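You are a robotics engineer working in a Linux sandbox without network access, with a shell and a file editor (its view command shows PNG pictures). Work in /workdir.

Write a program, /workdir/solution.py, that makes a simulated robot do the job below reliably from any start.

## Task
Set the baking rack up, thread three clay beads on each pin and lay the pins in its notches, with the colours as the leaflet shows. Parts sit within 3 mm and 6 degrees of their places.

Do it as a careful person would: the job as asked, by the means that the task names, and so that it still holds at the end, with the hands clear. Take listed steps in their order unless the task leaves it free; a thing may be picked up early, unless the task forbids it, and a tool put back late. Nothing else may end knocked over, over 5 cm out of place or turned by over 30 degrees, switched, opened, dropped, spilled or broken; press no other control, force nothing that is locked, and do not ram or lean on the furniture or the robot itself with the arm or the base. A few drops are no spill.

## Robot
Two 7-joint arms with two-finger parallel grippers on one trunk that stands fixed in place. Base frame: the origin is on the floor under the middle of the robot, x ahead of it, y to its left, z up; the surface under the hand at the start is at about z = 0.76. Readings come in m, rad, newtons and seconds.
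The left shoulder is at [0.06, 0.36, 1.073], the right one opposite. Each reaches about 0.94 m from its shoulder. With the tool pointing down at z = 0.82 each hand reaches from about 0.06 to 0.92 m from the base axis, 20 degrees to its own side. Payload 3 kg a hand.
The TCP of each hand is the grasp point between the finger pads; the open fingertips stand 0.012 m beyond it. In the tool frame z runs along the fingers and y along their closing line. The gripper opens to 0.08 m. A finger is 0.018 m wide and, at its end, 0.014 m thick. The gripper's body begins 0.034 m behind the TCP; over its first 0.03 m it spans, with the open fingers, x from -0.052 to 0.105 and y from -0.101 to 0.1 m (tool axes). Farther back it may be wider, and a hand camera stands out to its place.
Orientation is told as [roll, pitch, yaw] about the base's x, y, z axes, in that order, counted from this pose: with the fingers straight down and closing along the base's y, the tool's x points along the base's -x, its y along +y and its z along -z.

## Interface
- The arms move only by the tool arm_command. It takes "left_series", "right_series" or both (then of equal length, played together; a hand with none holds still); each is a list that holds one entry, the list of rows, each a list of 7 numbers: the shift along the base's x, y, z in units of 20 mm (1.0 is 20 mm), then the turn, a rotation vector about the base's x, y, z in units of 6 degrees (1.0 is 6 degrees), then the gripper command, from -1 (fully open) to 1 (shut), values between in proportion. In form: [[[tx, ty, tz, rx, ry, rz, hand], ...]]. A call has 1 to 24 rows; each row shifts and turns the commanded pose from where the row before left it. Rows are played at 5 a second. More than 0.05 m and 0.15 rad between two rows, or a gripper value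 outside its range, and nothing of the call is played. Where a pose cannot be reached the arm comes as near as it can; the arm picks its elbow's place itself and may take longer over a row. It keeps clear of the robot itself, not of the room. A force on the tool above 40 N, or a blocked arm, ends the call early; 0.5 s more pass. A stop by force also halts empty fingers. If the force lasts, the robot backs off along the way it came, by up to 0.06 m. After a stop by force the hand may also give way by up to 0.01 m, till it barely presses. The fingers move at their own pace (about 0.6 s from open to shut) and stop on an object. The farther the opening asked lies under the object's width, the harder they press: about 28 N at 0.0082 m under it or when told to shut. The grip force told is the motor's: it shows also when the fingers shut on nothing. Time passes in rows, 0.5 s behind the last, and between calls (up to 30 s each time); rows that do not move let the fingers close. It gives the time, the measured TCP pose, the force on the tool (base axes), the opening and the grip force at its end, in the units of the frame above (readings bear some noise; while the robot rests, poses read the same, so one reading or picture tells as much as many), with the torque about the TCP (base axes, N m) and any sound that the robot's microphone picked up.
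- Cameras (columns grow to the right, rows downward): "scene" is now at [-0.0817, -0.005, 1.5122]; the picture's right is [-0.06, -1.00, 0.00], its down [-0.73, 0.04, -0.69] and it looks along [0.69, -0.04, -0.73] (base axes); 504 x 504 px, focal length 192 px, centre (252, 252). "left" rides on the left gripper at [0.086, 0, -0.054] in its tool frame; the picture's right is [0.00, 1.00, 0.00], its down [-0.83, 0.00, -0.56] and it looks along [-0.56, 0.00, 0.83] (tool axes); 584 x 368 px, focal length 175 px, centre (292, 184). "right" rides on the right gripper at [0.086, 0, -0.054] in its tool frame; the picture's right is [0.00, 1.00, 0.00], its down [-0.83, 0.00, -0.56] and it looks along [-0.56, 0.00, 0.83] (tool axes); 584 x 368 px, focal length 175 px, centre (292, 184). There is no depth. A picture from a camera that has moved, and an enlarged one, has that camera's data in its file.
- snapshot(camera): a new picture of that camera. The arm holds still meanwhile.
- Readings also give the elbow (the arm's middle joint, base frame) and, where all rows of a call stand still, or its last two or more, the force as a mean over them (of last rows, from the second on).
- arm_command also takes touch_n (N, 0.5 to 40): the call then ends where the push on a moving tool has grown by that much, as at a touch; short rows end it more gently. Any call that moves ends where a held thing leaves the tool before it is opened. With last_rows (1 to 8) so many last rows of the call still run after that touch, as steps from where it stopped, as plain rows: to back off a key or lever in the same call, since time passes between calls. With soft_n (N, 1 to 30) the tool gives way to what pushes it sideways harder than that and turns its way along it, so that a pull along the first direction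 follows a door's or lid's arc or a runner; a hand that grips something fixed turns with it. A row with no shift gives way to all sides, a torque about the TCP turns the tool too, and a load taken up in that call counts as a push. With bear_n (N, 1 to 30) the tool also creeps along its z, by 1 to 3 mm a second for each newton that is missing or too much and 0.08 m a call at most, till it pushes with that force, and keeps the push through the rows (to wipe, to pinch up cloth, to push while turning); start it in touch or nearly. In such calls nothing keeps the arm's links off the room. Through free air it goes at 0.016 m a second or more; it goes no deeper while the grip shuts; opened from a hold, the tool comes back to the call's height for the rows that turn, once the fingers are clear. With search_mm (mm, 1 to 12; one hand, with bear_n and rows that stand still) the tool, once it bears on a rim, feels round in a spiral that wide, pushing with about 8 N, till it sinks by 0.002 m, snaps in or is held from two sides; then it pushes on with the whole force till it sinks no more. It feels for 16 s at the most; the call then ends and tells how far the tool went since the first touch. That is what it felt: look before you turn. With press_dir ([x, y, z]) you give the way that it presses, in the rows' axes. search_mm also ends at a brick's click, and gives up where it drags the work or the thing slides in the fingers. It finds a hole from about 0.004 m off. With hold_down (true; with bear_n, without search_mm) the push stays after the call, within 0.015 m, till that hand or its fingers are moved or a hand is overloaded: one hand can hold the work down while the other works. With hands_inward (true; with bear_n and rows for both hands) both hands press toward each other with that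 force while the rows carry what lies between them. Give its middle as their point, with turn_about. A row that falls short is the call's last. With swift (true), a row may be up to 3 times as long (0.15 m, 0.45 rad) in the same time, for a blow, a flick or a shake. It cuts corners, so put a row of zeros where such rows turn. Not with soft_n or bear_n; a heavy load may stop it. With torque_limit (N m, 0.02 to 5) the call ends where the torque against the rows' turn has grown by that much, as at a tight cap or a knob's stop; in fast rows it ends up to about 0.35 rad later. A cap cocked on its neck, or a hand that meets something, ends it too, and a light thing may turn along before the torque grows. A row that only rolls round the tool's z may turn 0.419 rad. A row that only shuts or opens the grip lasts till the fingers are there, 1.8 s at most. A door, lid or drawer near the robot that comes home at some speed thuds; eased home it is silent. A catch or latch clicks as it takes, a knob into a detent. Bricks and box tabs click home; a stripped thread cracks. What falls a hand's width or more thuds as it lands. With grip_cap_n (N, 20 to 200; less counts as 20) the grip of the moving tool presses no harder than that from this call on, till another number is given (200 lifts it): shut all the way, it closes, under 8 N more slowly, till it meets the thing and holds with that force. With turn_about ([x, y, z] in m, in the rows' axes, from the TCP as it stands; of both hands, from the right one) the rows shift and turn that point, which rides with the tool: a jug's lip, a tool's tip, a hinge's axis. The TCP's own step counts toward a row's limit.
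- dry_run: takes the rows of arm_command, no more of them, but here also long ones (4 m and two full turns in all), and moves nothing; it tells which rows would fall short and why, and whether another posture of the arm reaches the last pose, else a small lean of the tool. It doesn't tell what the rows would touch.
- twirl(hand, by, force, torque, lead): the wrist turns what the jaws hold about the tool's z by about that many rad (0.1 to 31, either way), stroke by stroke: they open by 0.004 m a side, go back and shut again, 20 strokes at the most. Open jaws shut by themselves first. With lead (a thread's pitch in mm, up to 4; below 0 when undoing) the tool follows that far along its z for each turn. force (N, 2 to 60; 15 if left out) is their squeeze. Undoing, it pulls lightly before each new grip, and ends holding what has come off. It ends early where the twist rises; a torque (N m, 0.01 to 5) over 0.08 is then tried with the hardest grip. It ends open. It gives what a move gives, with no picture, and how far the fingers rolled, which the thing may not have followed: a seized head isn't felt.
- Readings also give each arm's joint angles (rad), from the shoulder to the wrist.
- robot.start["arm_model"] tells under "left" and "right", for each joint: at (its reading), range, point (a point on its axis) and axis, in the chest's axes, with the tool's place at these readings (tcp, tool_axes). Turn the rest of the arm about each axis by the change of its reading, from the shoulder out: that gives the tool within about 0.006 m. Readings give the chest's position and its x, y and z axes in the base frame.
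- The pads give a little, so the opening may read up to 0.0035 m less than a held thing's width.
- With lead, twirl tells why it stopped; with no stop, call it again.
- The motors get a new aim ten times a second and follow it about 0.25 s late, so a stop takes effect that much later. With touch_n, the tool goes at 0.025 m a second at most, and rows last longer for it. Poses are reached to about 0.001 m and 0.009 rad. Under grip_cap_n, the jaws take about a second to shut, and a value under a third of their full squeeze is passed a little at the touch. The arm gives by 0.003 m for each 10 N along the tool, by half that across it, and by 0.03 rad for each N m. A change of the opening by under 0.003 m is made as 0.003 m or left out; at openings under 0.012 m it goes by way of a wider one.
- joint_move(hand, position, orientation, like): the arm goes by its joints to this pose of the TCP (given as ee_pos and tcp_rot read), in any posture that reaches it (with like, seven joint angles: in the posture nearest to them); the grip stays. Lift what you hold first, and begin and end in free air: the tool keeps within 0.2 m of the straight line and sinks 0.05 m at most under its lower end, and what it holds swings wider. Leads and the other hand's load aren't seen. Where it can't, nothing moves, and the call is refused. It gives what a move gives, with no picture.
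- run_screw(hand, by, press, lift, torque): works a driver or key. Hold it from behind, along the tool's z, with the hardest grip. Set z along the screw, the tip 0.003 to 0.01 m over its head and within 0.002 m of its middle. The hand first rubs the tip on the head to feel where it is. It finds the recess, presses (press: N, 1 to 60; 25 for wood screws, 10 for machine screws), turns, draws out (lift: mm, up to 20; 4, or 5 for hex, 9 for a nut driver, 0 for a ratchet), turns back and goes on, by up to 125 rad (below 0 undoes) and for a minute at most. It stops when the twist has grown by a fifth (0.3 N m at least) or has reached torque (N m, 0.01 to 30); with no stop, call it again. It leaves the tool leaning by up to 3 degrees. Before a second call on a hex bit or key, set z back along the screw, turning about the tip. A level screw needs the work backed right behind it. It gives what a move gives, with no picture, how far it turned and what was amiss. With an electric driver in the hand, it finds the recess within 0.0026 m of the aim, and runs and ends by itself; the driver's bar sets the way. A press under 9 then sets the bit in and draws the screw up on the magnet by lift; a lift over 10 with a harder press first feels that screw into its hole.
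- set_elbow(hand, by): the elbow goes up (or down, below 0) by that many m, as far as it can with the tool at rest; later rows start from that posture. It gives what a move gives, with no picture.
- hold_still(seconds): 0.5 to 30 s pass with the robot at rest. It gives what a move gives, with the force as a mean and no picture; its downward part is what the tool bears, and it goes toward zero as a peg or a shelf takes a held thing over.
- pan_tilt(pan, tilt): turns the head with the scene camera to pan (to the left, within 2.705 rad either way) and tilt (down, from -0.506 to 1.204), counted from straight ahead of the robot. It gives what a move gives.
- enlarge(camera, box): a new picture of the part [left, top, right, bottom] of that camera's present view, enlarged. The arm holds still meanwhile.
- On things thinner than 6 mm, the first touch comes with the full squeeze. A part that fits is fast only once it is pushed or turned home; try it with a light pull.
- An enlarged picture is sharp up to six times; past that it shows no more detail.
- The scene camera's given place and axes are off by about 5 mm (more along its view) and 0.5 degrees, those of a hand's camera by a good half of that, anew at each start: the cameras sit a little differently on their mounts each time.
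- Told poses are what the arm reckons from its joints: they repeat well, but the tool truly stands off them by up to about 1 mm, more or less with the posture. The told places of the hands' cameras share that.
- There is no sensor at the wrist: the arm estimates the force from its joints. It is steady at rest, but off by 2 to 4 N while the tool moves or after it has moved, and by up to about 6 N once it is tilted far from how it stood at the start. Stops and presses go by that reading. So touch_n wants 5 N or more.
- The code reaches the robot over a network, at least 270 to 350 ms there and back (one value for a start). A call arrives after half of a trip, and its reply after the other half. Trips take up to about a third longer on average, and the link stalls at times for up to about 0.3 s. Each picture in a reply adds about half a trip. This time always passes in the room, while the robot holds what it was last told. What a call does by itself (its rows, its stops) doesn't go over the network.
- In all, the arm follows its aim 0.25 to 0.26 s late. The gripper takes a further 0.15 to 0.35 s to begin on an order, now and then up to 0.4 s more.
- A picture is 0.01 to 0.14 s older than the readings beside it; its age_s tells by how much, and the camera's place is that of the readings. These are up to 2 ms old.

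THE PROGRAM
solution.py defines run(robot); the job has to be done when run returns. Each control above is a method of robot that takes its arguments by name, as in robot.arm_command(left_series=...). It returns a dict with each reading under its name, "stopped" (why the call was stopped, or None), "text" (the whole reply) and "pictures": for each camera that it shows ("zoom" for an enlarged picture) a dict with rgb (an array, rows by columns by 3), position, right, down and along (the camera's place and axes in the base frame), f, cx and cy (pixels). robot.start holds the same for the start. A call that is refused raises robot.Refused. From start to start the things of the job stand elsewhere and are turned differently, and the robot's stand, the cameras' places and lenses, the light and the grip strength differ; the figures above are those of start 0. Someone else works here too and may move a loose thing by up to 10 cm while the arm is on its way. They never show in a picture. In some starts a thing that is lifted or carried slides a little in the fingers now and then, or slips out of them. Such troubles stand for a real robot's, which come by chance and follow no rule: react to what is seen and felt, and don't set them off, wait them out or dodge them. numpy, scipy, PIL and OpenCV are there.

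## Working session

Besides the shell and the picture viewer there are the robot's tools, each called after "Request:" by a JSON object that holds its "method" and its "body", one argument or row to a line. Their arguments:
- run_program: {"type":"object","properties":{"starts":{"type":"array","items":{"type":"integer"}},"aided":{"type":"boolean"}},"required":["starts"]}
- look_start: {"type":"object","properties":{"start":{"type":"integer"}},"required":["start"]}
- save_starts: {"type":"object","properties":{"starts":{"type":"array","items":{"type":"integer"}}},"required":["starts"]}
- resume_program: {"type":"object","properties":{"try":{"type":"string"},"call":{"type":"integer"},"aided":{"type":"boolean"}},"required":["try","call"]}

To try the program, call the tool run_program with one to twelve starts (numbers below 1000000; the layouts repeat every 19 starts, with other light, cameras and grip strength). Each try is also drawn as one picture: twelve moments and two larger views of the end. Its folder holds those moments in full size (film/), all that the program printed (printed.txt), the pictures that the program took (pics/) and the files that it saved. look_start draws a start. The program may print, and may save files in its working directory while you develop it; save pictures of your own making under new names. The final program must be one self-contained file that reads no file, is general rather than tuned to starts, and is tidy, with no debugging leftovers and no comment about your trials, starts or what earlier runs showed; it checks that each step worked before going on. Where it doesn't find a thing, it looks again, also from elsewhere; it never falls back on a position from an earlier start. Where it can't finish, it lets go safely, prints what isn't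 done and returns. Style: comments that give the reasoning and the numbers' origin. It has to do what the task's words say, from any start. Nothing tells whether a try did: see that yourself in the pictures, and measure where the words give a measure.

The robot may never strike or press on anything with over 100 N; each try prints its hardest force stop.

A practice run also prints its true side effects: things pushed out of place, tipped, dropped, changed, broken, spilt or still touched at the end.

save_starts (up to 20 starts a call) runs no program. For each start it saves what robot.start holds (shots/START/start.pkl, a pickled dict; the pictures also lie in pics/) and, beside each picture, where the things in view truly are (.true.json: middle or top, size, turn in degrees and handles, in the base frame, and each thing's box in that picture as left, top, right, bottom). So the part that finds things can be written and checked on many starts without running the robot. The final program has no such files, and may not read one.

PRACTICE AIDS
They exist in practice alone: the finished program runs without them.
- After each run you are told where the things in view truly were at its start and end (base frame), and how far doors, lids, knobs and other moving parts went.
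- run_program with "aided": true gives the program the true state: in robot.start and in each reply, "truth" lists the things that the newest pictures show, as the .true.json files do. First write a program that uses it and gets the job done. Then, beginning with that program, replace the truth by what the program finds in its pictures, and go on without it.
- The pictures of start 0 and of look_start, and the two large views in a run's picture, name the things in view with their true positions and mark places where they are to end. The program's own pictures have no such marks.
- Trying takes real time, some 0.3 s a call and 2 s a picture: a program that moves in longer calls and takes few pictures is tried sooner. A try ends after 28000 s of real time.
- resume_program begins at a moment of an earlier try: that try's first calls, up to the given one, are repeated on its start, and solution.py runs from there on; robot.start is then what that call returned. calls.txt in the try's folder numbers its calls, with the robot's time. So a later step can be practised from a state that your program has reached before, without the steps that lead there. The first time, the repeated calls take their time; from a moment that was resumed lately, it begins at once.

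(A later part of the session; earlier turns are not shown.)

```bash
cd /workdir; cat src/e_eye.py src/f_see.py
```

```text
# ---------------------------------------------------------------------------
# Hand cameras
# ---------------------------------------------------------------------------

CAMERA_MOUNT = vec(86, 0, -54) * MM
CAMERA_AXES = unit(vec([0, 1, 0], [-0.83, 0, -0.56], [-0.56, 0, 0.83]))
# The middle of the part of the view that the fingers leave free, in tool axes.
CLEAR_SIGHT = turn(vec(0, -18 * DEG, 0)) @ UP
# Edges of a black finger pad as the camera sees them: start, end and outward
# direction, with y counted from the pad's face.  Measured with cameras that
# were calibrated from ten views of the rack's base.
PAD_EDGES = np.array([
    [[10.9, 8.15, -7], [10.9, 8.15, 8], [0, 1, 0]],
    [[10.9, 6.8, -7], [-5.5, 6.8, -7], [0, 1, 0]],
    [[10.9, 8.15, 8], [10.9, 2, 8], [0, 0, 1]],
    [[-5.5, 6.8, -7], [-5.5, 2, -7], [-1, 0, 0]],
]) * MM


class Eye:
    """A hand's camera, placed by the hand's own readings."""

    def __init__(self, arm):
        self.arm = arm
        self.full = View.of(arm.robot.start["pictures"][arm.name])
        self.error, self.grey = np.zeros(6), np.ones(3, np.float32)

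    def placed(self, view):
        R = self.arm.R
        return View(view.rgb / self.grey, self.arm.p + R @ CAMERA_MOUNT, CAMERA_AXES @ R.T,
                    view.f, view.centre).corrected(self.error)

    def look(self, points, radius=0.0):
        """An enlarged picture of the points and what lies within radius of them."""
        wide = self.placed(self.full)
        points = np.reshape(points, (-1, 3))
        reach = (1.3 * radius * wide.f / wide.depth(points))[:, None]
        pixels = np.clip(wide.project(points), 0, wide.size)
        low, high = (pixels - reach).min(0), (pixels + reach).max(0)
        # Enlarging more than six times shows nothing more.
        half = wide.size / 2 * np.clip(((high - low) / wide.size).max(), 1 / 6, 0.99)
        middle = np.clip((low + high) / 2, half, wide.size - half)
        box = np.r_[middle - half, middle + half].astype(int).tolist()
        reply = self.arm.robot.enlarge(camera=self.arm.name, box=box)
        return self.placed(View.of(reply["pictures"]["zoom"]))

    def calibrate(self):
        """Find how the camera really sits from its open fingers.  Returns whether that worked.

        The mount is off by some millimetres.  The fingers are what has to meet
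        the parts, so they make the best reference.  They also serve as a grey
        card, which makes the colours of the two cameras comparable.
        """
        self.error, self.grey = np.zeros(6), np.ones(3, np.float32)
        edges = PAD_EDGES.copy()
        edges[:, :2, 1] += self.arm.width / 2
        a, b, outward = np.concatenate([edges, edges * vec(1, -1, 1)]).transpose(1, 0, 2) @ self.arm.R.T
        shares = np.linspace(0.12, 0.88, 12)[:, None, None]
        points = (self.arm.p + a + shares * (b - a)).reshape(-1, 3)
        outward, along = (np.tile(unit(d), (len(shares), 1)) for d in (outward, b - a))
        view = self.look(points, 10 * MM)
        channel = np.log(view.brightness + 0.05)
        error, (met,) = fit_edges(lambda x: [view.corrected(x).edges(channel, points, outward, 1, along)],
                                  [3 * MM] * 3 + [0.3 * DEG] * 3, vec(8, 6, 4, 2, 1, 0.5, 0.5) * MM, step=0.3)
        if met.mean() < 0.8:
            return False
        plastic = [(10.9 * MM, sign * (self.arm.width / 2 + 10.5 * MM), z * MM) for sign in (-1, 1) for z in range(-4, 6)]
        grey = np.nanmedian(sample(view.rgb, view.corrected(error).project(self.arm.p + plastic @ self.arm.R.T)), 0)
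        self.error, self.grey = error, grey / grey.mean()
        return True


# ---------------------------------------------------------------------------
# Finding the parts
# ---------------------------------------------------------------------------

def find_board(view):
    """Where the board lies, to about 3 cm, or None.

    The desk as seen from above is matched against a plan of the board, in
    brightness and in warmth of colour: a dark mat, a bright base, wooden holders.
    """
    cell, corner = 7 * MM, vec(-0.2, -1.1, DESK_HEIGHT - DESK)
    image = np.log(flatten(view, corner + UP * MAT, vec(cell, 0, 0), vec(0, cell, 0), (315, 220)) + 10)
    if np.isnan(image).all():
        return None
    image = np.where(np.isnan(image), np.nanmean(image, (0, 1)), image) @ np.float32([[1, 4], [1, 0], [1, -4]]) / 3
    rows, columns = np.mgrid[-55:56, -55:56] * cell
    best, found = 0.45, None    # other things in a room reach about 0.4
    for yaw in np.arange(-180, 180, 4) * DEG:
        local = Frame(np.zeros(3), yaw).local(np.dstack([columns, rows, 0 * rows])) + vec(0, BOARD[1], 0)
        plan = np.tile(np.float32([0, 1]), rows.shape + (1,))
        plan[within(BOARD, local)] = 0, 0
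        plan[within(BASE, local)] = 0.7, 0
        plan[within(PIN_BLOCK, local) | within(SIDE_HOLDER, local)] = 0.4, 0.8
        inside = within(BOARD, local, 20 * MM)
        plan = (plan - plan[inside].mean(0)) * inside[..., None]
        match = sum(cv2.filter2D(image[..., k], -1, plan[..., k]) for k in range(2)) / np.linalg.norm(plan)
        sums, squares = (cv2.filter2D(image ** k, -1, np.float32(inside)) for k in (1, 2))
        match /= np.sqrt(np.maximum((squares - sums ** 2 / inside.sum()).sum(2), 0) + 0.01 * inside.sum())
        if match.max() > best:
            row, column = np.unravel_index(match.argmax(), match.shape)
            middle = Frame(corner + vec(column, row, 0) * cell, yaw)
            best, found = match.max(), Frame(middle.at(0, -BOARD[1], 0), yaw)
    return found


def fit_frame(view, channel, guess, shapes, reaches):
    """Fit a level frame by outlines in it, each with the sign of its edge.

    Returns the frame and, for each outline, the share of its points in view that were met.
    """
    def model(x):
        frame = guess.nudged(x)
        return [view.edges(channel, frame.at(points), outward @ frame.R.T, sign, along @ frame.R.T)
                for (points, outward, along), sign in shapes]

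    x, met = fit_edges(model, reaches[0] * vec(1, 1, 0.3, 3), reaches, 0.15)
    frame = guess.nudged(x)
    shown = [view.shows(frame.at(points)).sum() for (points, _, _), _ in shapes]
    return frame, np.array([m.sum() / max(n, len(m) / 3) for m, n in zip(met, shown)])


def around(frame, reach, spacing):
    """Frames on a grid round one, out to a reach."""
    steps = np.arange(-round(reach / spacing), round(reach / spacing) + 1) * spacing
    return [Frame(frame.at(u, v, 0), frame.yaw) for u in steps for v in steps]


def fit_board(view, guess, doubt):
    """The board's frame from its wooden parts against the mat, or None."""
    def block(box):
        points, outward, along = outline(rectangle(*box), 6 * MM)
        # Where the camera sees the block's flank, the wood ends down on the mat.
        points[((guess.local(view.position) - points) * outward).sum(1) > 0, 2] = MAT
        return (points, outward, along), -1

    warmth = np.log(blur(view.rgb, 0.9) + np.float32(0.2 * view.rgb.mean() + 1)) @ np.float32([1, 0, -1])
    shapes = [block(PIN_BLOCK), block(SIDE_HOLDER),
              (outline(rectangle(*BOARD[:3], *BOARD[3:] - BOARD_RIM), 8 * MM, 0.02), 1)]
    fits = [fit_frame(view, warmth, start, shapes, vec(12, 12, 8, 6, 6) * MM) for start in around(guess, doubt, 15 * MM)]
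    frame, met = max(fits, key=lambda fit: fit[1].sum())
    dbg('   board fit', met.round(2))
    return frame if met.min() > 0.25 and met.mean() > 0.6 else None


def fit_base(view, guess, doubt=0.0):
    """The frame of the rack's base, up to 4 mm or about doubt from the guess; or None."""
    rim = outline(rectangle(*BASE), 5 * MM)
    ends, flanks = rim[:, rim[1, :, 1] != 0], rim[:, rim[1, :, 0] != 0]
    slots = np.concatenate([outline(rectangle(u, 0, 0, *SLOT_HALF), 6 * MM, 0.15) for u in SLOTS], 1)
    channel = np.log(view.brightness + 0.1)
    # The slots look alike and would catch a rough guess wrongly, so the rim goes first.
    starts = [guess] + [fit_frame(view, channel, start, [(rim, -1)], vec(20, 20, 12, 7, 4) * MM)[0]
                        for start in around(guess, doubt, 25 * MM) if doubt]
    # The base is bare metal, which may mirror the dark hand: close up, edges of either sign count.
    fits = [fit_frame(view, channel, start, [(ends, 0), (flanks, 0), (slots, 0)], vec(4, 3, 2, 1, 1) * MM)
            for start in starts]
    frame, met = max(fits, key=lambda fit: fit[1].sum())
    dbg('   base fit', met.round(2))
    return frame if met[:2].min() > 0.2 and met.mean() > 0.4 else None


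def read_leaflet(view, board):
    """The leaflet's frame and the colours of its beads (far to near, left to right), or None."""
    # The view from above is the only level grid of coloured discs on the card.
    cell, shape = 1 * MM, (170, 260)
    column, row = board.R[:, 0] * cell, board.R @ LEAFLET_SLOPE * cell
    corner = board.at(LEAFLET_HOME) - shape[1] / 2 * column - shape[0] / 2 * row
    coloured = blur(np.float32(hue_distance(flatten(view, corner, column, row, shape), np.ones(3)) > 9 * DEG), 2.5)
    grid = np.array([(u, v, 0) for v in NOTCHES for u in BEAD_PLACES])

    def shifted(offsets):
        return np.array([ndimage.shift(coloured, -offset[1::-1] * LEAFLET_SCALE / cell, order=0) for offset in offsets])

    # One bead is white, so the palest disc does not count.
    match = np.sort(shifted(grid), 0)[1:].mean(0) - 3 * shifted((grid[:6] + grid[3:]) / 2).mean(0)
    j, i = np.unravel_index(blur(match, 2).argmax(), shape)
    guess = Frame(view.on_plane(view.project(corner + i * column + j * row), board.at(LEAFLET_HOME)), board.yaw)

    drawing = LEAFLET_SCALE * np.array([vec(1, 0, 0), LEAFLET_SLOPE, vec(0, 0, 0)])
    points, outward, along = outline(rectangle(*BASE), 8 * MM) @ drawing
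    channel = view.brightness

    def model(x):
        frame = guess.nudged(x)
        return [view.edges(channel, frame.at(points), outward @ frame.R.T, 1, along @ frame.R.T)]

    x, (met,) = fit_edges(model, [5 * MM, 5 * MM, 1 * MM, 4 * DEG], vec(5, 4, 3, 2, 1.5) * MM)
    if match[j, i] < 0.4 or met.mean() < 0.6:
        return None
    frame = guess.nudged(x)
    # Each disc is read left and right of its band.
    spots = vec([-6, -3, 0], [-6, 3, 0], [-4, 0, 0], [4, 0, 0], [6, -3, 0], [6, 3, 0]) * MM
    seen = sample(blur(view.rgb, 1), view.project(frame.at((grid[:, None] + spots) @ drawing)))
    colours = np.median(seen, 1)
    scatter = np.median([hue_distance(disc, colour) for disc, colour in zip(seen, colours)], 1)
    dbg('   leaflet', (scatter / DEG).round(1))
    return (frame, colours.reshape(3, 3, 3)) if (scatter < 3 * DEG).all() else None


def hue_distance(image, colour):
    """The angle between colours, which light and shade hardly change."""
    return np.arccos(np.clip(unit(image + 1e-3) @ unit(colour), -1, 1))


def is_pale(colour):
    return hue_distance(np.ones(3), colour) < 8 * DEG


def spot_bead(view, colour, middle, half, normal=UP, allowed=None):
    """The most bead-like spot of a colour in a square: its score (1 at best) and place."""
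    cell = 1.5 * MM
    n = int(half / cell) + 14
    grid = np.mgrid[-n:n + 1, -n:n + 1].transpose(1, 2, 0) * cell
    places = middle + grid @ across(normal)
    image = sample(view.rgb, view.project(places))
    # A bead and its drawing differ by up to 4 degrees, two beads by 8 and more.
    like = np.exp(-(hue_distance(image, colour) / (7 * DEG)) ** 2)
    if is_pale(colour):
        # White has the mat's hue and differs from it only in brightness.
        light = np.nan_to_num(image.mean(2), nan=view.rgb.mean())
        around = cv2.medianBlur(np.uint8(np.clip(light, 1, 255)), 37)
        like *= np.clip((light / around - 1.1) / 0.4, 0, 1)
    distance = np.hypot(*np.mgrid[-12:13, -12:13]) * cell / BEAD_RADIUS
    disc, ring = distance < 1, (distance > 1.25) & (distance < 1.65)
    score = cv2.filter2D(np.float32(np.nan_to_num(like)), -1, np.float32(disc / disc.sum() - 1.5 * ring / ring.sum()))
    usable = view.shows(places, 6) & (np.abs(grid).max(2) <= half)
    score[~(usable if allowed is None else usable & allowed(places))] = -1
    best = np.unravel_index(blur(score, 1).argmax(), score.shape)
    return float(score[best]), places[best]


def across(axis):
    """Two unit directions at right angles to an axis, as rows."""
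    first = unit(np.cross(axis, UP if abs(axis[2]) < 0.7 else vec(1, 0, 0)))
    return np.array([first, np.cross(axis, first)])


def silhouette(view, channel, centre, axis, profile, angles):
    """The outline of a convex body of revolution, whose profile lists (height, radius).

    Angles count round the line of sight from the side to which the axis points.
    """
    sight = centre - view.position
    lean = profile[:, 1].max() / np.linalg.norm(sight)
    sight = unit(sight)
    first = unit(axis - (axis @ sight) * sight + 1e-9)
    outward = np.cos(angles)[:, None] * first + np.sin(angles)[:, None] * np.cross(sight, first)
    # The outline is where a plane through the camera touches the body.
    normal = unit(outward - lean * sight)
    height = normal @ axis
    radial = normal - height[:, None] * axis
    touch = profile[(np.c_[height, np.linalg.norm(radial, axis=1)] @ profile.T).argmax(1)]
    points = centre + touch[:, :1] * axis + touch[:, 1:] * unit(radial)
    return view.edges(channel, points, outward, 0, np.cross(normal, points - view.position))


def shaft(view, channel, start, end):
    """The two outlines of a stretch of pin."""
    side = np.repeat([1, -1], 12)[:, None] * unit(np.cross(end - start, start - view.position))
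    points = np.tile(np.linspace(start, end, 12), (2, 1)) + PIN_RADIUS * side
    return view.edges(channel, points, side, 0, np.tile(end - start, (24, 1)))


def band(view, channel, centre, axis):
    """The two borders of the near part of the stripe round a bead's waist."""
    toward = view.position - centre
    front = unit(toward - (toward @ axis) * axis + 1e-9)
    angles = np.tile(np.linspace(-65, 65, 14) * DEG, 2)[:, None]
    radial = np.cos(angles) * front + np.sin(angles) * np.cross(axis, front)
    side = np.repeat([1, -1], 14)[:, None] * axis
    return view.edges(channel, centre + BEAD_RADIUS * radial + BAND_HALF * side, side, -1, np.cross(axis, radial))


def band_channel(view, colour):
    """Highest on a bead's band: white on a coloured bead, black on a white one."""
    return view.relative(view.rgb.min(2)) * (-1 if is_pale(colour) else 1)


def has_colour(view, centre, colour, others):
    """Whether the bead at a place is nearer to this colour than to any of the others."""
    spots = sheet(centre, *(6.5 * MM * across(unit(centre - view.position))), 1.5 * MM).reshape(-1, 3)
    seen = np.nanmedian(sample(view.rgb, view.project(spots)), 0)
    return bool(hue_distance(seen, colour) <= min(hue_distance(others.reshape(-1, 3), seen).min() + 1 * DEG, 12 * DEG))


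def fit_bead(view, colour, guesses, doubt, sway=10 * DEG, held=False):
    """A bead's centre and axis near one of the guesses (centre, axis), or None.

    doubt holds as rows how far and in which directions the centre may be off.
    """
    # A held bead sinks into the pads, which hide its flanks.
    ends = np.linspace(-1, 1, 18) * (64 if held else 85) * DEG
    colours = view.colours
    channel = band_channel(view, colour)
    fits = []
    for centre, axis in guesses:
        def placed(x):
            return centre + x[:3] @ doubt, unit(axis + x[3:] @ across(axis))

        def model(x):
            return [silhouette(view, colours, *placed(x), BEAD_PROFILE, np.r_[ends, ends + np.pi]),
                    band(view, channel, *placed(x))]

        # From a guess that is a millimetre off, the outline may settle on the band instead.
        starts = [np.r_[shift, 0, 0] for shift in np.r_[np.zeros((1, 3)), np.eye(3), -np.eye(3)]
                  if not 0 < np.linalg.norm(shift @ doubt) < 1 * MM]
        x, met = best_fit(model, [1, 1, 1, sway, sway], vec(2.5, 1.5, 1, 0.7, 0.5) * MM, starts)
        fits.append((met, placed(x)))
    met, found = max(fits, key=lambda fit: fit[0].sum())
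    dbg('   bead fit', np.array([f[0].sum() for f in fits]).round(1), met.round(2))
    return found if (met[0] > 0.5 if held else met.sum() > 1.0 and met.min() > 0.3) else None


def fit_standing_pin(views, foot, bare):
    """The tip of a pin that stands in the block with its top bare for some length, or None."""
    channels = [view.colours for view in views]

    def model(x):
        tip = foot + PIN_LENGTH * UP + x[:3]
        axis = unit(tip - foot - vec(*x[3:], 0))
        return [edges for view, channel in zip(views, channels) for edges in (
            shaft(view, channel, tip - 3 * MM * axis, tip - bare * axis),
            silhouette(view, channel, tip, axis, TIP_PROFILE, np.linspace(-70, 70, 12) * DEG))]

    # The pin leans by up to 2 degrees in its hole, which moves the tip by 4 mm.
    starts = [vec(x, y, 0, 0, 0) * MM for x in (-4, 0, 4) for y in (-4, 0, 4)]
    x, met = best_fit(model, vec(5, 5, 0.8, 2, 2) * MM, vec(2.5, 1.5, 0.8, 0.5) * MM, starts, 0.2)
    dbg('   pin fit', (x / MM).round(1), met.round(2))
    return foot + PIN_LENGTH * UP + x[:3] if np.sort(met[::2])[-2] > 0.6 and met[1::2].max() > 0.4 else None


# A side: its middle, and its own axes (across, along and up) as columns.
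Plate = namedtuple("Plate", "centre R")


def plate_edges(plate, camera, corners):
    """Points, outward normals and directions, in its own axes, of the edges that a side shows.

    They come in three groups: those of its upper part that the camera sees
    running lengthwise, those that it sees running otherwise, and the lower ones.
    """
    camera = (camera - plate.centre) @ plate.R
    face = vec(np.sign(camera[0]) * SIDE_HALF[0], 0, 0)
    parts = []
    for a, b in zip(corners, corners[1:]):
        a, b = np.r_[0, a], np.r_[0, b]
        points = a + np.linspace(0.2, 0.8, 2 + int(np.linalg.norm(b - a) / (5 * MM)))[:, None] * (b - a)
        along = unit(b - a)
        outward = np.cross(along, vec(1, 0, 0))
        edges = [(points + face, outward, along)]
        # Where the camera sees onto the narrow face, its other three edges show as well.
        if unit(camera - a) @ outward > 0.4:
            edges += [(points - face, outward, along), (np.array([a, b]), np.array([-along, along]), vec(1, 0, 0))]
        parts += [np.stack(np.broadcast_arrays(*edge)) for edge in edges]
    points, _, along = edges = np.concatenate(parts, 1)
    lengthwise = np.abs((unit(np.cross(along, points - camera)) * unit(np.cross(vec(0, 1, 0), points - camera))).sum(1)) > np.cos(20 * DEG)
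    upper = points[:, 2] > -20 * MM
    return edges[:, upper & lengthwise], edges[:, upper & ~lengthwise], edges[:, ~upper]


# How a side is sought: the doubt about its shifts and turns in its own axes,
# its outline, the reaches of the fit, and the share of edges that must be met.
# The more freedom a fit has, the more edges it meets by chance.
Search = namedtuple("Search", "doubt corners reaches least")
IN_SLOT = Search(vec(1 * MM, 3 * MM, 2 * MM, 2 * DEG, 1.5 * DEG, 0.5 * DEG),
                 SIDE_OUTLINE[3:], vec(3, 2, 1.2, 0.7, 0.5) * MM, 0.45)
LOOSE = Search(vec(5 * MM, 3 * MM, 4 * MM, 4 * DEG, 10 * DEG, 6 * DEG),
               SIDE_OUTLINE, vec(5, 4, 3, 2, 1.2, 0.7, 0.5) * MM, 0.56)


def fit_side(views, guesses, other, search):
    """A side near one of the guesses that is not the other one, or None."""
    channels = [view.colours for view in views]
    # Any straight edge matches those that run lengthwise, and the lower ones are lost in what its face mirrors.
    weights = vec(1, 2, 0.5)
    fits = []
    for guess in guesses:
        shown = [(k, weight, edges) for k, view in enumerate(views)
                 for weight, edges in zip(weights, plate_edges(guess, view.position, search.corners)) if edges.size]

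        def placed(x):
            return Plate(guess.centre + guess.R @ x[:3], guess.R @ turn(x[3:]))

        def model(x):
            centre, R = placed(x)
            return [views[k].edges(channels[k], centre + points @ R.T, outward @ R.T, 0, along @ R.T)
                    for k, _, (points, outward, along) in shown]

        x, met = best_fit(model, search.doubt, search.reaches, [None], 0.2)
        plate = placed(x)
        view_of, weight, _ = zip(*shown)
        shares = np.bincount(view_of, met * weight) / np.bincount(view_of, weight)
        # Seen edge on, its whole outline is a mere line.
        aslant = max(abs(unit(plate.centre - view.position) @ plate.R[:, 0]) for view in views) > 0.12
        apart = np.linalg.norm(np.cross(other.centre - plate.centre, other.R[:, 1])) > 12 * MM
        fits.append(((shares.mean() + shares.min()) / 2 * aslant * apart, plate))
    share, plate = max(fits, key=lambda fit: fit[0])
    dbg('   side fit', len(views), np.sort([f[0] for f in fits])[::-1][:4].round(2))
    return plate if share > search.least else None


def spot_side(view, middle, z, half, other):
    """A side that lies or leans anyhow in a square about height z, and is not the other one; or None."""
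    # Lying, it is told by its three notches, which look less deep when they are seen aslant.
    notch = np.r_[vec([12, 24]) * MM, NOTCH_OUTLINE, vec([-12, 24]) * MM] - (0, SIDE_HALF[2])
    notches = [strokes(line for v in NOTCHES for line in itertools.pairwise(notch * (1, depth) + (v, 0))) for depth in (1, 0.65)]
    # Standing, it shows little more than the tops of the four teeth between them.
    ends = SIDE_OUTLINE[SIDE_OUTLINE[:, 1] == SIDE_HALF[2], 0].reshape(4, 2)
    teeth = [rectangle(tooth.mean(), 0, 0, np.ptp(tooth) / 2, SIDE_HALF[0]) for tooth in ends]
    tops = [strokes(line for tooth in teeth for line in zip(tooth[:, :2], np.roll(tooth[:, :2], -1, 0)))]
    other_crest = other.centre + SIDE_HALF[2] * other.R[:, 2]
    guesses = []
    for shapes, heights, leans, face in ((notches, vec(-9, 7, 23, 39, 55), np.arange(-54, 127, 18), 1),
                                         (tops, vec(23, 39, 55), vec(72, 90, 108), 0)):
        crests = (crest for crest in match_shapes(view, middle, half, z + heights * MM, shapes)
                  if np.linalg.norm(np.cross(other_crest - crest.origin, unit(crest.origin - view.position))) > 15 * MM)
        for crest, lean, pitch in itertools.product(itertools.islice(crests, 3), leans * DEG, vec(0, -12, 12) * DEG):
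            R = crest.R @ turn(vec(0, pitch, 0)) @ turn(vec(lean, 0, 0)) @ vec([0, 1, 0], [0, 0, 1], [1, 0, 0])
            guesses.append(Plate(crest.origin - R @ (SIDE_HALF * (face, 0, 1)), R))
    return fit_side([view], guesses, other, LOOSE)


# A pin with its beads: its middle, its direction toward the tip, and where the beads sit along it.
Skewer = namedtuple("Skewer", "middle axis beads")
STACKED = COLLAR_TOP - PIN_LENGTH / 2 + BEAD_LENGTH * vec(0.5, 1.5, 2.5)


def fit_skewer(view, colours, guesses, doubt):
    """A pin with beads of these colours near one of the guesses, or None.

    doubt is for the pin's shift along itself, across and up, for its turn
    across and up, and for the beads' shift along the pin.
    """
    image = view.colours
    channels = [band_channel(view, colour) for colour in colours]
    flanks = np.r_[np.arange(55, 130, 10), np.arange(235, 310, 10)] * DEG
    ends = np.linspace(-60, 60, 8) * DEG
    fits = []
    for guess in guesses:
        def placed(x):
            middle = guess.middle + x[:3] @ np.r_[[guess.axis], across(guess.axis)]
            return Skewer(middle, unit(guess.axis + x[3:5] @ across(guess.axis)), guess.beads + x[5] + x[6:])

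        def model(x):
            middle, axis, beads = placed(x)
            foot, tip = middle + PIN_LENGTH / 2 * np.outer([-1, 1], axis)
            centres = middle + beads[:, None] * axis - BEAD_SAG * UP
            return ([band(view, channel, centre, axis) for channel, centre in zip(channels, centres)]
                    + [silhouette(view, image, centre, axis, BEAD_PROFILE, flanks) for centre in centres]
                    + [shaft(view, image, foot + 3 * MM * axis, foot + 20 * MM * axis),
                       shaft(view, image, tip - 3 * MM * axis, tip - 28 * MM * axis),
                       silhouette(view, image, foot, -axis, TIP_PROFILE, ends),
                       silhouette(view, image, tip, axis, TIP_PROFILE, ends),
                       silhouette(view, image, foot + COLLAR_TOP * axis, axis, COLLAR_PROFILE, ends + np.pi)])

        spread = np.r_[doubt, np.full(len(colours), doubt[5] / 2)]
        x, met = best_fit(model, spread, vec(4, 2.5, 1.5, 0.8, 0.5) * MM, [None], 0.25)
        fits.append((met, placed(x), x))
    met, found, x = max(fits, key=lambda fit: fit[0].sum())
    dbg('   skewer fit', np.array([f[0].sum() for f in fits]).round(1), (x / MM).round(1), met.round(1))
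    return found if met[:len(colours)].min() > 0.4 and met.mean() > 0.55 else None
```

```bash
cd /workdir; cat src/g_job.py
```

```text
# ---------------------------------------------------------------------------
# Getting about and looking
# ---------------------------------------------------------------------------

PIN_NAMES = "far", "middle", "near"
# Squares in which beads are sought: over the board and a hand's width round it, and where one may roll to.
PATCH_HALF = 135 * MM
PATCHES = vec([290, 55, 0], [290, -165, 0], [45, -165, 0], [45, 55, 0], [-200, 55, 0], [-200, -165, 0]) * MM
FALL_PATCHES = vec([-170, -25, 0], [0, -10, 0]) * MM      # under the way from holder and block to the base
FAR_PATCHES = vec([-470, -130, 0], [-470, 130, 0], [-200, 300, 0], [560, 130, 0], [560, -130, 0]) * MM


def best(options, least=0.0):
    """The first of the (rating, choice) pairs that leaves ample room, else the best one above least."""
    top, found = least, None
    for rating, choice in options:
        if rating is not None and rating > top * 1.03:
            top, found = rating, choice
            if top > 1.8:
                break
    return found


def both(first, second, worth=1.0):
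    return None if first is None or second is None else min(first, second) * worth


def holding(held, target, yaw, tilt):
    """The pose that brings a point, given in tool axes, to a target."""
    return Pose(target - Pose(target, yaw, tilt).R @ held, yaw, tilt)


def cubes(points, half):
    return np.reshape(points, (-1, 3, 1)) + vec(-half, half)


def plate_points(plate, spacing):
    half = SIDE_HALF - SIDE_HALF[0]
    return sheet(plate.centre, half[1] * plate.R[:, 1], half[2] * plate.R[:, 2], spacing).reshape(-1, 3)


def is_upright(plate):
    return plate.R[2, 2] > np.cos(6 * DEG)


def side_balls(plate):
    return balls(plate_points(plate, 6 * MM), SIDE_HALF[0])


def skewer_balls(skewer):
    def along(places):
        return skewer.middle + np.reshape(places, (-1, 1)) * skewer.axis

    return np.r_[balls(along(np.linspace(-1, 1, 25) * (PIN_LENGTH / 2 - PIN_RADIUS)), PIN_RADIUS),
                 balls(along(skewer.beads), BEAD_RADIUS)]


class Bead:
    """A bead that the leaflet asks for, and where it was last seen loose."""

    def __init__(self, pin, place, colour):
        self.name = f"bead {place + 1} of the {PIN_NAMES[pin]} pin"
        self.pin, self.place, self.colour = pin, place, colour
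        self.centre = None
        self.lifted = self.threaded = False


class Bench:
    """The two arms at the board: finds the kit, keeps track of it and moves among it."""

    def __init__(self, robot):
        self.robot = robot
        readings = dict(robot.start)
        self.arms = [Arm(robot, name, readings) for name in ("left", "right")]
        self.eyes = {arm: Eye(arm) for arm in self.arms}
        self.active = self.heading_for = self.load = self.room = self.leaflet = None
        self.sides, self.pins, self.beads = {}, {}, []

    @property
    def board(self):
        return self.room.board

    @property
    def base(self):
        return self.room.base

    def park(self, arm):
        pose = arm.kinematics.parked
        if np.linalg.norm(arm.p - pose.p) < 20 * MM:
            return
        try:
            arm.move(*(self.room.route(arm, pose) if self.room else [arm.pose.at_height(pose.p[2]), pose]))
        except Trouble as trouble:
            # A wrist that has wound itself up cannot follow a straight line, but its joints can still turn back.
            dbg('  ESCAPE', trouble)
            arm.climb(pose.p[2])
            if self.room and not self.room.can_swing(arm.p, pose.p):
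                raise
        arm.swing(pose)

    def travel(self, arm, pose):
        if arm is not self.active:
            self.park(self.arms[arm is self.arms[0]])
            self.active = arm
        if self.load is None and arm.twisted:
            self.park(arm)
        self.heading_for = arm, pose
        arm.move(*self.room.route(arm, pose, self.load))

    def by_preference(self):
        return sorted(self.arms, key=lambda arm: arm is not self.active)

    @staticmethod
    def yaws(arm, point, step, through):
        """The yaws worth trying at a point, those that need least turning first."""
        return sorted(arm.kinematics.yaws(point, step, through), key=lambda yaw: abs(yaw - arm.pose.yaw))

    def look(self, points, radius=0.0):
        return self.eyes[self.active].look(points, radius)

    def view(self, target, distance, slants=(0, 20, 38), facing=None, step=30 * DEG, unlike=()):
        """Bring a camera to look at a target, with its line of sight slanted by so many degrees.

        It faces in the given direction or some steps off it, and at 45 degrees
        or more to the directions listed in unlike.  A hand that holds
        something does the looking itself.
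        """
        def options():
            arms = self.by_preference()[:1 if self.load is not None else 2]
            for scale, slant, arm in itertools.product((1, 0.8, 1.25), slants, arms):
                for yaw in self.yaws(arm, target, step, self.board.yaw if facing is None else facing):
                    if all(abs(wrap(yaw - other, np.pi)) > 44 * DEG for other in unlike):
                        pose = holding(CAMERA_MOUNT + scale * distance * CLEAR_SIGHT, target, yaw, (18 - slant) * DEG)
                        yield self.room.rate(arm, pose, FULL_OPENING, (), self.load, AMPLE_GAP + 2 * MM), (arm, pose)

        for _ in range(4):
            choice = best(options())
            if choice is None:
                break
            try:
                return self.travel(*choice)
            except NoRoute:
                self.room.mishaps.append(choice)
        raise NoRoute("no hand can look there")

    def calibrate(self):
        for arm, eye in self.eyes.items():
            # The dark pads may stand against something dark: turning changes the background.
            for attempt in range(5):
                if eye.calibrate():
                    break
                arm.move(Pose(arm.p + 10 * MM * UP, arm.pose.yaw + 0.5 * (attempt + 1) * (-1) ** attempt, 0.0))
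            else:
                raise Trouble(f"the {arm.name} camera does not see its fingers")
        return True

    def scene_views(self):
        yield View.of(self.robot.start["pictures"]["scene"])
        for arm in self.arms:
            self.park(arm)
        for pan in 0.0, 0.6, -0.6:
            self.robot.pan_tilt(pan=pan, tilt=0.8)
            yield View.of(self.robot.snapshot(camera="scene")["pictures"]["scene"])

    def find_kit(self):
        for scene in self.scene_views():
            rough = find_board(scene)
            if rough is None:
                continue
            self.furnish(rough)
            # From afar the board's place is good to 3 cm; a closer look makes it good to a millimetre.
            for distance, doubt in (0.3, 30 * MM), (0.25, 15 * MM):
                part = rectangle(-0.21, BOARD[1], MAT, 0.1, BOARD[4] + 10 * MM)
                self.view(self.board.at(part.mean(0)), distance)
                board = fit_board(self.look(self.board.at(part), doubt), self.board, doubt)
                if board is None:
                    break
                # A picture tells the height to 2 mm at best, so where it bears out the told one, that is kept.
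                rise = DESK_HEIGHT - DESK - board.origin[2]
                self.furnish(board.nudged(vec(0, 0, rise * (abs(rise) < 5 * MM), 0)))
            else:
                return True
        raise Trouble("the board is not to be seen")

    def see_base(self, doubt=0.0):
        """Look for the base from where the hand is.  Returns whether it was found."""
        base = fit_base(self.look(self.base.at(rectangle(*BASE)), 12 * MM + doubt), self.base, doubt)
        if base:
            dbg('  base', (self.board.local(base.origin) / MM).round(1), round((base.yaw - self.board.yaw) / DEG, 1))
            self.room.base = base
        return base is not None

    def find_base(self):
        """The base is loose, so it is looked up whenever something is to go on it."""
        for slants in (0, 20, 38), (20, 0, 38), (38, 20):
            self.view(self.base.origin, 0.2, slants)
            if self.see_base(doubt=25 * MM):
                return
            self.view(self.base.origin, 0.3, slants)
            self.see_base(doubt=0.125)
        raise Trouble("the rack's base is not to be found")

    def hover(self, base, pose, rise):
        """Bring a held part over a pose that was planned with the base at some place.

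        Returns that pose for where the base is seen from there.
        """
        def carried():
            return Pose(self.base.at(base.local(pose.p)), pose.yaw + wrap(self.base.yaw - base.yaw), pose.tilt)

        self.travel(self.active, carried().moved(rise * UP))
        if not self.see_base():
            # From here much of the base is hidden; whether it has been moved shows only from above.
            self.find_base()
            self.travel(self.active, carried().moved(rise * UP))
            self.see_base()
        return carried()

    def furnish(self, board):
        """Enter the kit as it is laid out."""
        self.room = Room(board)
        self.enter_leaflet(Frame(board.at(LEAFLET_HOME), board.yaw), 70 * MM)
        for side, home in enumerate(SIDE_HOMES):
            self.enter_side(side, Plate(board.at(home), board.R))
        for pin, foot in enumerate(PIN_FEET):
            self.enter_pin(pin, Skewer(board.at(foot) + PIN_LENGTH / 2 * UP, UP, STACKED[:0]))

    def enter_leaflet(self, frame, doubt):
        card = sheet(LEAFLET_MIDDLE, vec(LEAFLET_HALF[0] + doubt, 0, 0), LEAFLET_HALF[1] * LEAFLET_SLOPE, 12 * MM)
        self.room.things["leaflet"] = balls(frame.at(card), 3 * MM + doubt / 4)

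    def enter_side(self, side, plate):
        self.sides[side] = plate
        self.room.things["side", side] = side_balls(plate)

    def enter_pin(self, pin, skewer):
        self.pins[pin] = skewer
        self.room.things["pin", pin] = skewer_balls(skewer)

    def enter_bead(self, bead, centre):
        bead.centre = centre
        self.room.things[bead] = balls([] if centre is None else centre, BEAD_RADIUS + 1 * MM)

    def free_slots(self, side):
        """Where a side's middle would be in each slot that the other side does not take up."""
        slots = np.r_[self.board.at(SIDE_HOMES), self.base.at(SIDE_SEATS)]
        return slots[np.linalg.norm(slots - self.sides[1 - side].centre, axis=1) > 20 * MM]

    def side_in_slot(self, side):
        """A side that stands in any of the slots, perhaps with one end on the rim; or None."""
        slots = sorted(self.free_slots(side), key=lambda slot: np.linalg.norm(slot - self.sides[side].centre))
        for slot, slants in itertools.product(slots, [(45, 35), (55, 25)]):
            frame = self.frame_of(slot)
            # Its face shows the notches, which tell its place far better than its top does.
            try:
                self.view(slot + 12 * MM * UP, 0.16, slants, frame.yaw, np.pi)
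            except NoRoute:
                continue
            R = frame.R
            view = self.look(plate_points(Plate(slot + 8 * MM * UP, R), 1), 12 * MM)
            # An end that is up on the rim raises the middle by half the slot's depth.
            guesses = [Plate(slot, R)] + [
                Plate(slot + v * R[:, 1] + SLOT_DEPTH / 2 * UP, R @ turn(vec(np.sign(v) * 5 * DEG, 0, 0)))
                for v in vec(2, 7, 12, 17, -2, -7, -12, -17) * MM]
            plate = fit_side([view], guesses, self.sides[1 - side], IN_SLOT)
            if plate:
                dbg('  side', side, 'at', (R.T @ (plate.centre - slot) / MM).round(1), (turn_between(np.eye(3), R.T @ plate.R) / DEG).round(1))
                return plate
        return None

    def frame_of(self, slot):
        return self.base if within(BASE, self.base.local(slot)) else self.board

    def in_slot(self, side, plate):
        offsets = (self.free_slots(side) - plate.centre) @ plate.R
        return is_upright(plate) and (np.abs(offsets) < vec(4, 20, 8) * MM).all(1).any()

    def measure_side(self, side, plate):
        """A side that is out of its slot and about where it is thought to be, or None.  Its lean takes two looks."""
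        self.enter_side(side, plate)
        edge = min(plate.R.T[1:], key=lambda axis: abs(axis[2]))
        swings = np.r_[np.zeros((1, 3)), np.diag([5, 10, 5]), -np.diag([5, 10, 5]), vec([0, 20, 0], [0, -20, 0])] * DEG
        views, yaws, guesses = [], [], [plate]
        for step in vec(90, 90, 30, 30) * DEG:
            try:
                self.view(plate.centre, 0.19, (35, 45, 25), heading(edge) + 45 * DEG, step, yaws[-1:])
            except NoRoute:
                continue
            yaws.append(self.active.pose.yaw)
            views.append(self.look(plate.centre, 80 * MM))
            guesses += filter(None, [spot_side(views[-1], plate.centre, self.board.origin[2], 50 * MM, self.sides[1 - side])])
            # Where an end is hidden, a guess may be one notch off.
            starts = [Plate(guess.centre + v * guess.R[:, 1], guess.R @ turn(swing))
                      for guess in guesses for v in NOTCHES for swing in swings]
            found = len(views) > 1 and fit_side(views[-2:], starts, self.sides[1 - side], LOOSE)
            if found:
                dbg('  loose side', (self.board.local(found.centre) / MM).round(1), (self.board.R.T @ found.R).round(2).T.tolist(),
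                    [((self.board.local(np.array(t['centre'])) / MM).round().tolist(), t['tilt']) for t in self.active.readings.get('truth', []) if 'side' in t['name'] and t['tilt']])
                return found
        self.room.things.pop(("side", side))
        return None

    def fallen_side(self, side):
        """A side that lies or leans anywhere, or None."""
        # One that stands up shows its notches only from aside.
        looks = [((0, 20, 38), None, 30 * DEG)] + [((35, 45, 25), self.board.yaw + k * np.pi / 2, np.pi) for k in range(2)]
        for patches in FALL_PATCHES, np.r_[PATCHES, FAR_PATCHES]:
            for (slants, facing, step), middle in itertools.product(looks, self.board.at(patches)):
                try:
                    view = self.overlook(middle, slants, facing, step)
                except NoRoute:
                    continue
                plate = spot_side(view, middle, self.board.origin[2], PATCH_HALF, self.sides[1 - side])
                plate = plate and self.measure_side(side, plate)
                if plate:
                    return plate
        return None

    def find_side(self, side):
        known = self.sides[side]
        plate = not self.in_slot(side, known) and self.measure_side(side, known) or self.side_in_slot(side)
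        fallen = plate is None
        plate = plate or self.fallen_side(side)
        if plate is None:
            raise Trouble("a side of the rack is not to be found")
        self.enter_side(side, plate)
        if fallen:
            self.survey()       # it may have knocked beads aside
        return plate

    def overlook(self, middle, slants, facing=None, step=30 * DEG):
        """A picture of the patch of the desk round a point."""
        middle = vec(*middle[:2], self.board.origin[2] + MAT + 7 * MM)
        self.view(middle, 0.1 + 1.3 * PATCH_HALF, slants, facing, step)
        return self.look(Frame(middle, self.board.yaw).at(rectangle(0, 0, 0, PATCH_HALF, PATCH_HALF)), BEAD_RADIUS)

    def read_colours(self):
        home = self.board.at(LEAFLET_HOME)
        reach = sheet(home, 0.14 * self.board.R[:, 0], 0.075 * self.board.R @ LEAFLET_SLOPE, 1)
        for distance, slants in (0.26, (53, 40, 65)), (0.32, (40, 30)), (0.22, (65, 53)):
            self.view(home, distance, slants, self.board.yaw + np.pi / 2, 2 * np.pi)
            found = read_leaflet(self.look(reach), self.board)
            if found:
                self.leaflet, self.colours = found
                self.enter_leaflet(self.leaflet, 0.0)
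                self.beads = [Bead(pin, place, self.colours[pin, place]) for pin in range(3) for place in range(3)]
                return True
        raise Trouble("the leaflet cannot be read")

    def may_lie(self, view, bead, places, ruled_out):
        """Where a spot of the bead's colour can be the bead, and not its drawing or a glint."""
        normal = self.leaflet.R @ np.cross(vec(1, 0, 0), LEAFLET_SLOPE)
        sight = places - view.position
        share = ((self.leaflet.origin - view.position) @ normal) / (sight @ normal)
        on_card = self.leaflet.local(view.position + share[..., None] * sight) - LEAFLET_MIDDLE
        drawn = ((share > 0) & (share < 1) & (np.abs(on_card[..., 0]) < LEAFLET_HALF[0])
                 & (np.abs(on_card @ LEAFLET_SLOPE) < LEAFLET_HALF[1]))
        allowed = ~drawn
        if is_pale(bead.colour):
            allowed &= ~within(BASE, self.base.local(places)) & ~within(SIDE_HOLDER, self.board.local(places))
        for place in ruled_out:
            allowed &= np.linalg.norm(places - place, axis=-1) > 15 * MM
        return allowed

    def spot_beads(self, middle, beads, ruled_out=(), slants=(0, 20, 38, 50)):
        """Look at a patch of the desk; gives each bead's best score and place in it."""
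        middle = vec(*middle[:2], self.board.origin[2] + MAT + 7 * MM)
        try:
            view = self.overlook(middle, slants)
        except NoRoute:
            return [(0.0, middle)] * len(beads)
        return [spot_bead(view, bead.colour, middle, 1.3 * PATCH_HALF, UP,
                          lambda places: self.may_lie(view, bead, places, ruled_out)) for bead in beads]

    def survey(self):
        """Note roughly where each bead lies."""
        sightings = [self.spot_beads(patch, self.beads) for patch in self.board.at(PATCHES)]
        for bead, seen in zip(self.beads, zip(*sightings)):
            score, place = max(seen, key=lambda sighting: sighting[0])
            self.enter_bead(bead, place if score > 0.2 else None)
        return True

    def measure_bead(self, bead, near, half):
        """The bead's centre and axis from where the active hand is, or None."""
        view = self.look(near, half + BEAD_RADIUS)
        score, place = spot_bead(view, bead.colour, near, half, unit(near - view.position))
        if score < 0.1:
            return None
        place = view.on_plane(view.project(place), UP * (self.room.floor(place, 0.0) + BEAD_LENGTH / 2))
        guesses = [(place, axis) for axis in [UP] + [level(yaw) for yaw in np.arange(0, 180, 30) * DEG]]
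        found = fit_bead(view, bead.colour, guesses, np.diag([2, 2, 0.8]) * MM)
        if found is None or not has_colour(view, found[0], bead.colour, self.colours):
            return None
        centre, axis = found
        self.enter_bead(bead, centre)
        return centre, UP if abs(axis[2]) > 0.7 else level(heading(axis))

    def sightings(self, bead, ruled_out):
        """Places where the bead may be: where it was, then round there, then anywhere."""
        patches = list(self.board.at(np.r_[PATCHES, FAR_PATCHES]))
        if bead.centre is not None:
            patches.insert(0, bead.centre)
            yield bead.centre
        # What is hidden from above may show from aside.
        for slants, middle in itertools.product([(0, 20, 38, 50), (35, 50, 20)], patches):
            for _ in range(3):
                (score, place), = self.spot_beads(middle, [bead], ruled_out, slants)
                if score < 0.2:
                    break
                yield place

    def find_bead(self, bead):
        """The centre and axis of a loose bead, from a close look."""
        ruled_out = []
        for place in self.sightings(bead, ruled_out):
            # Something may stand in the way of one look.
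            for unlike in 0, 1:
                try:
                    self.view(place, 0.17, (30, 15, 42), unlike=[self.active.pose.yaw] * unlike)
                except NoRoute:
                    break
                found = self.measure_bead(bead, place, 20 * MM)
                if found:
                    return found
            if place is not bead.centre:
                ruled_out.append(place)
        self.enter_bead(bead, None)
        raise Trouble(f"{bead.name} is not to be found")
```

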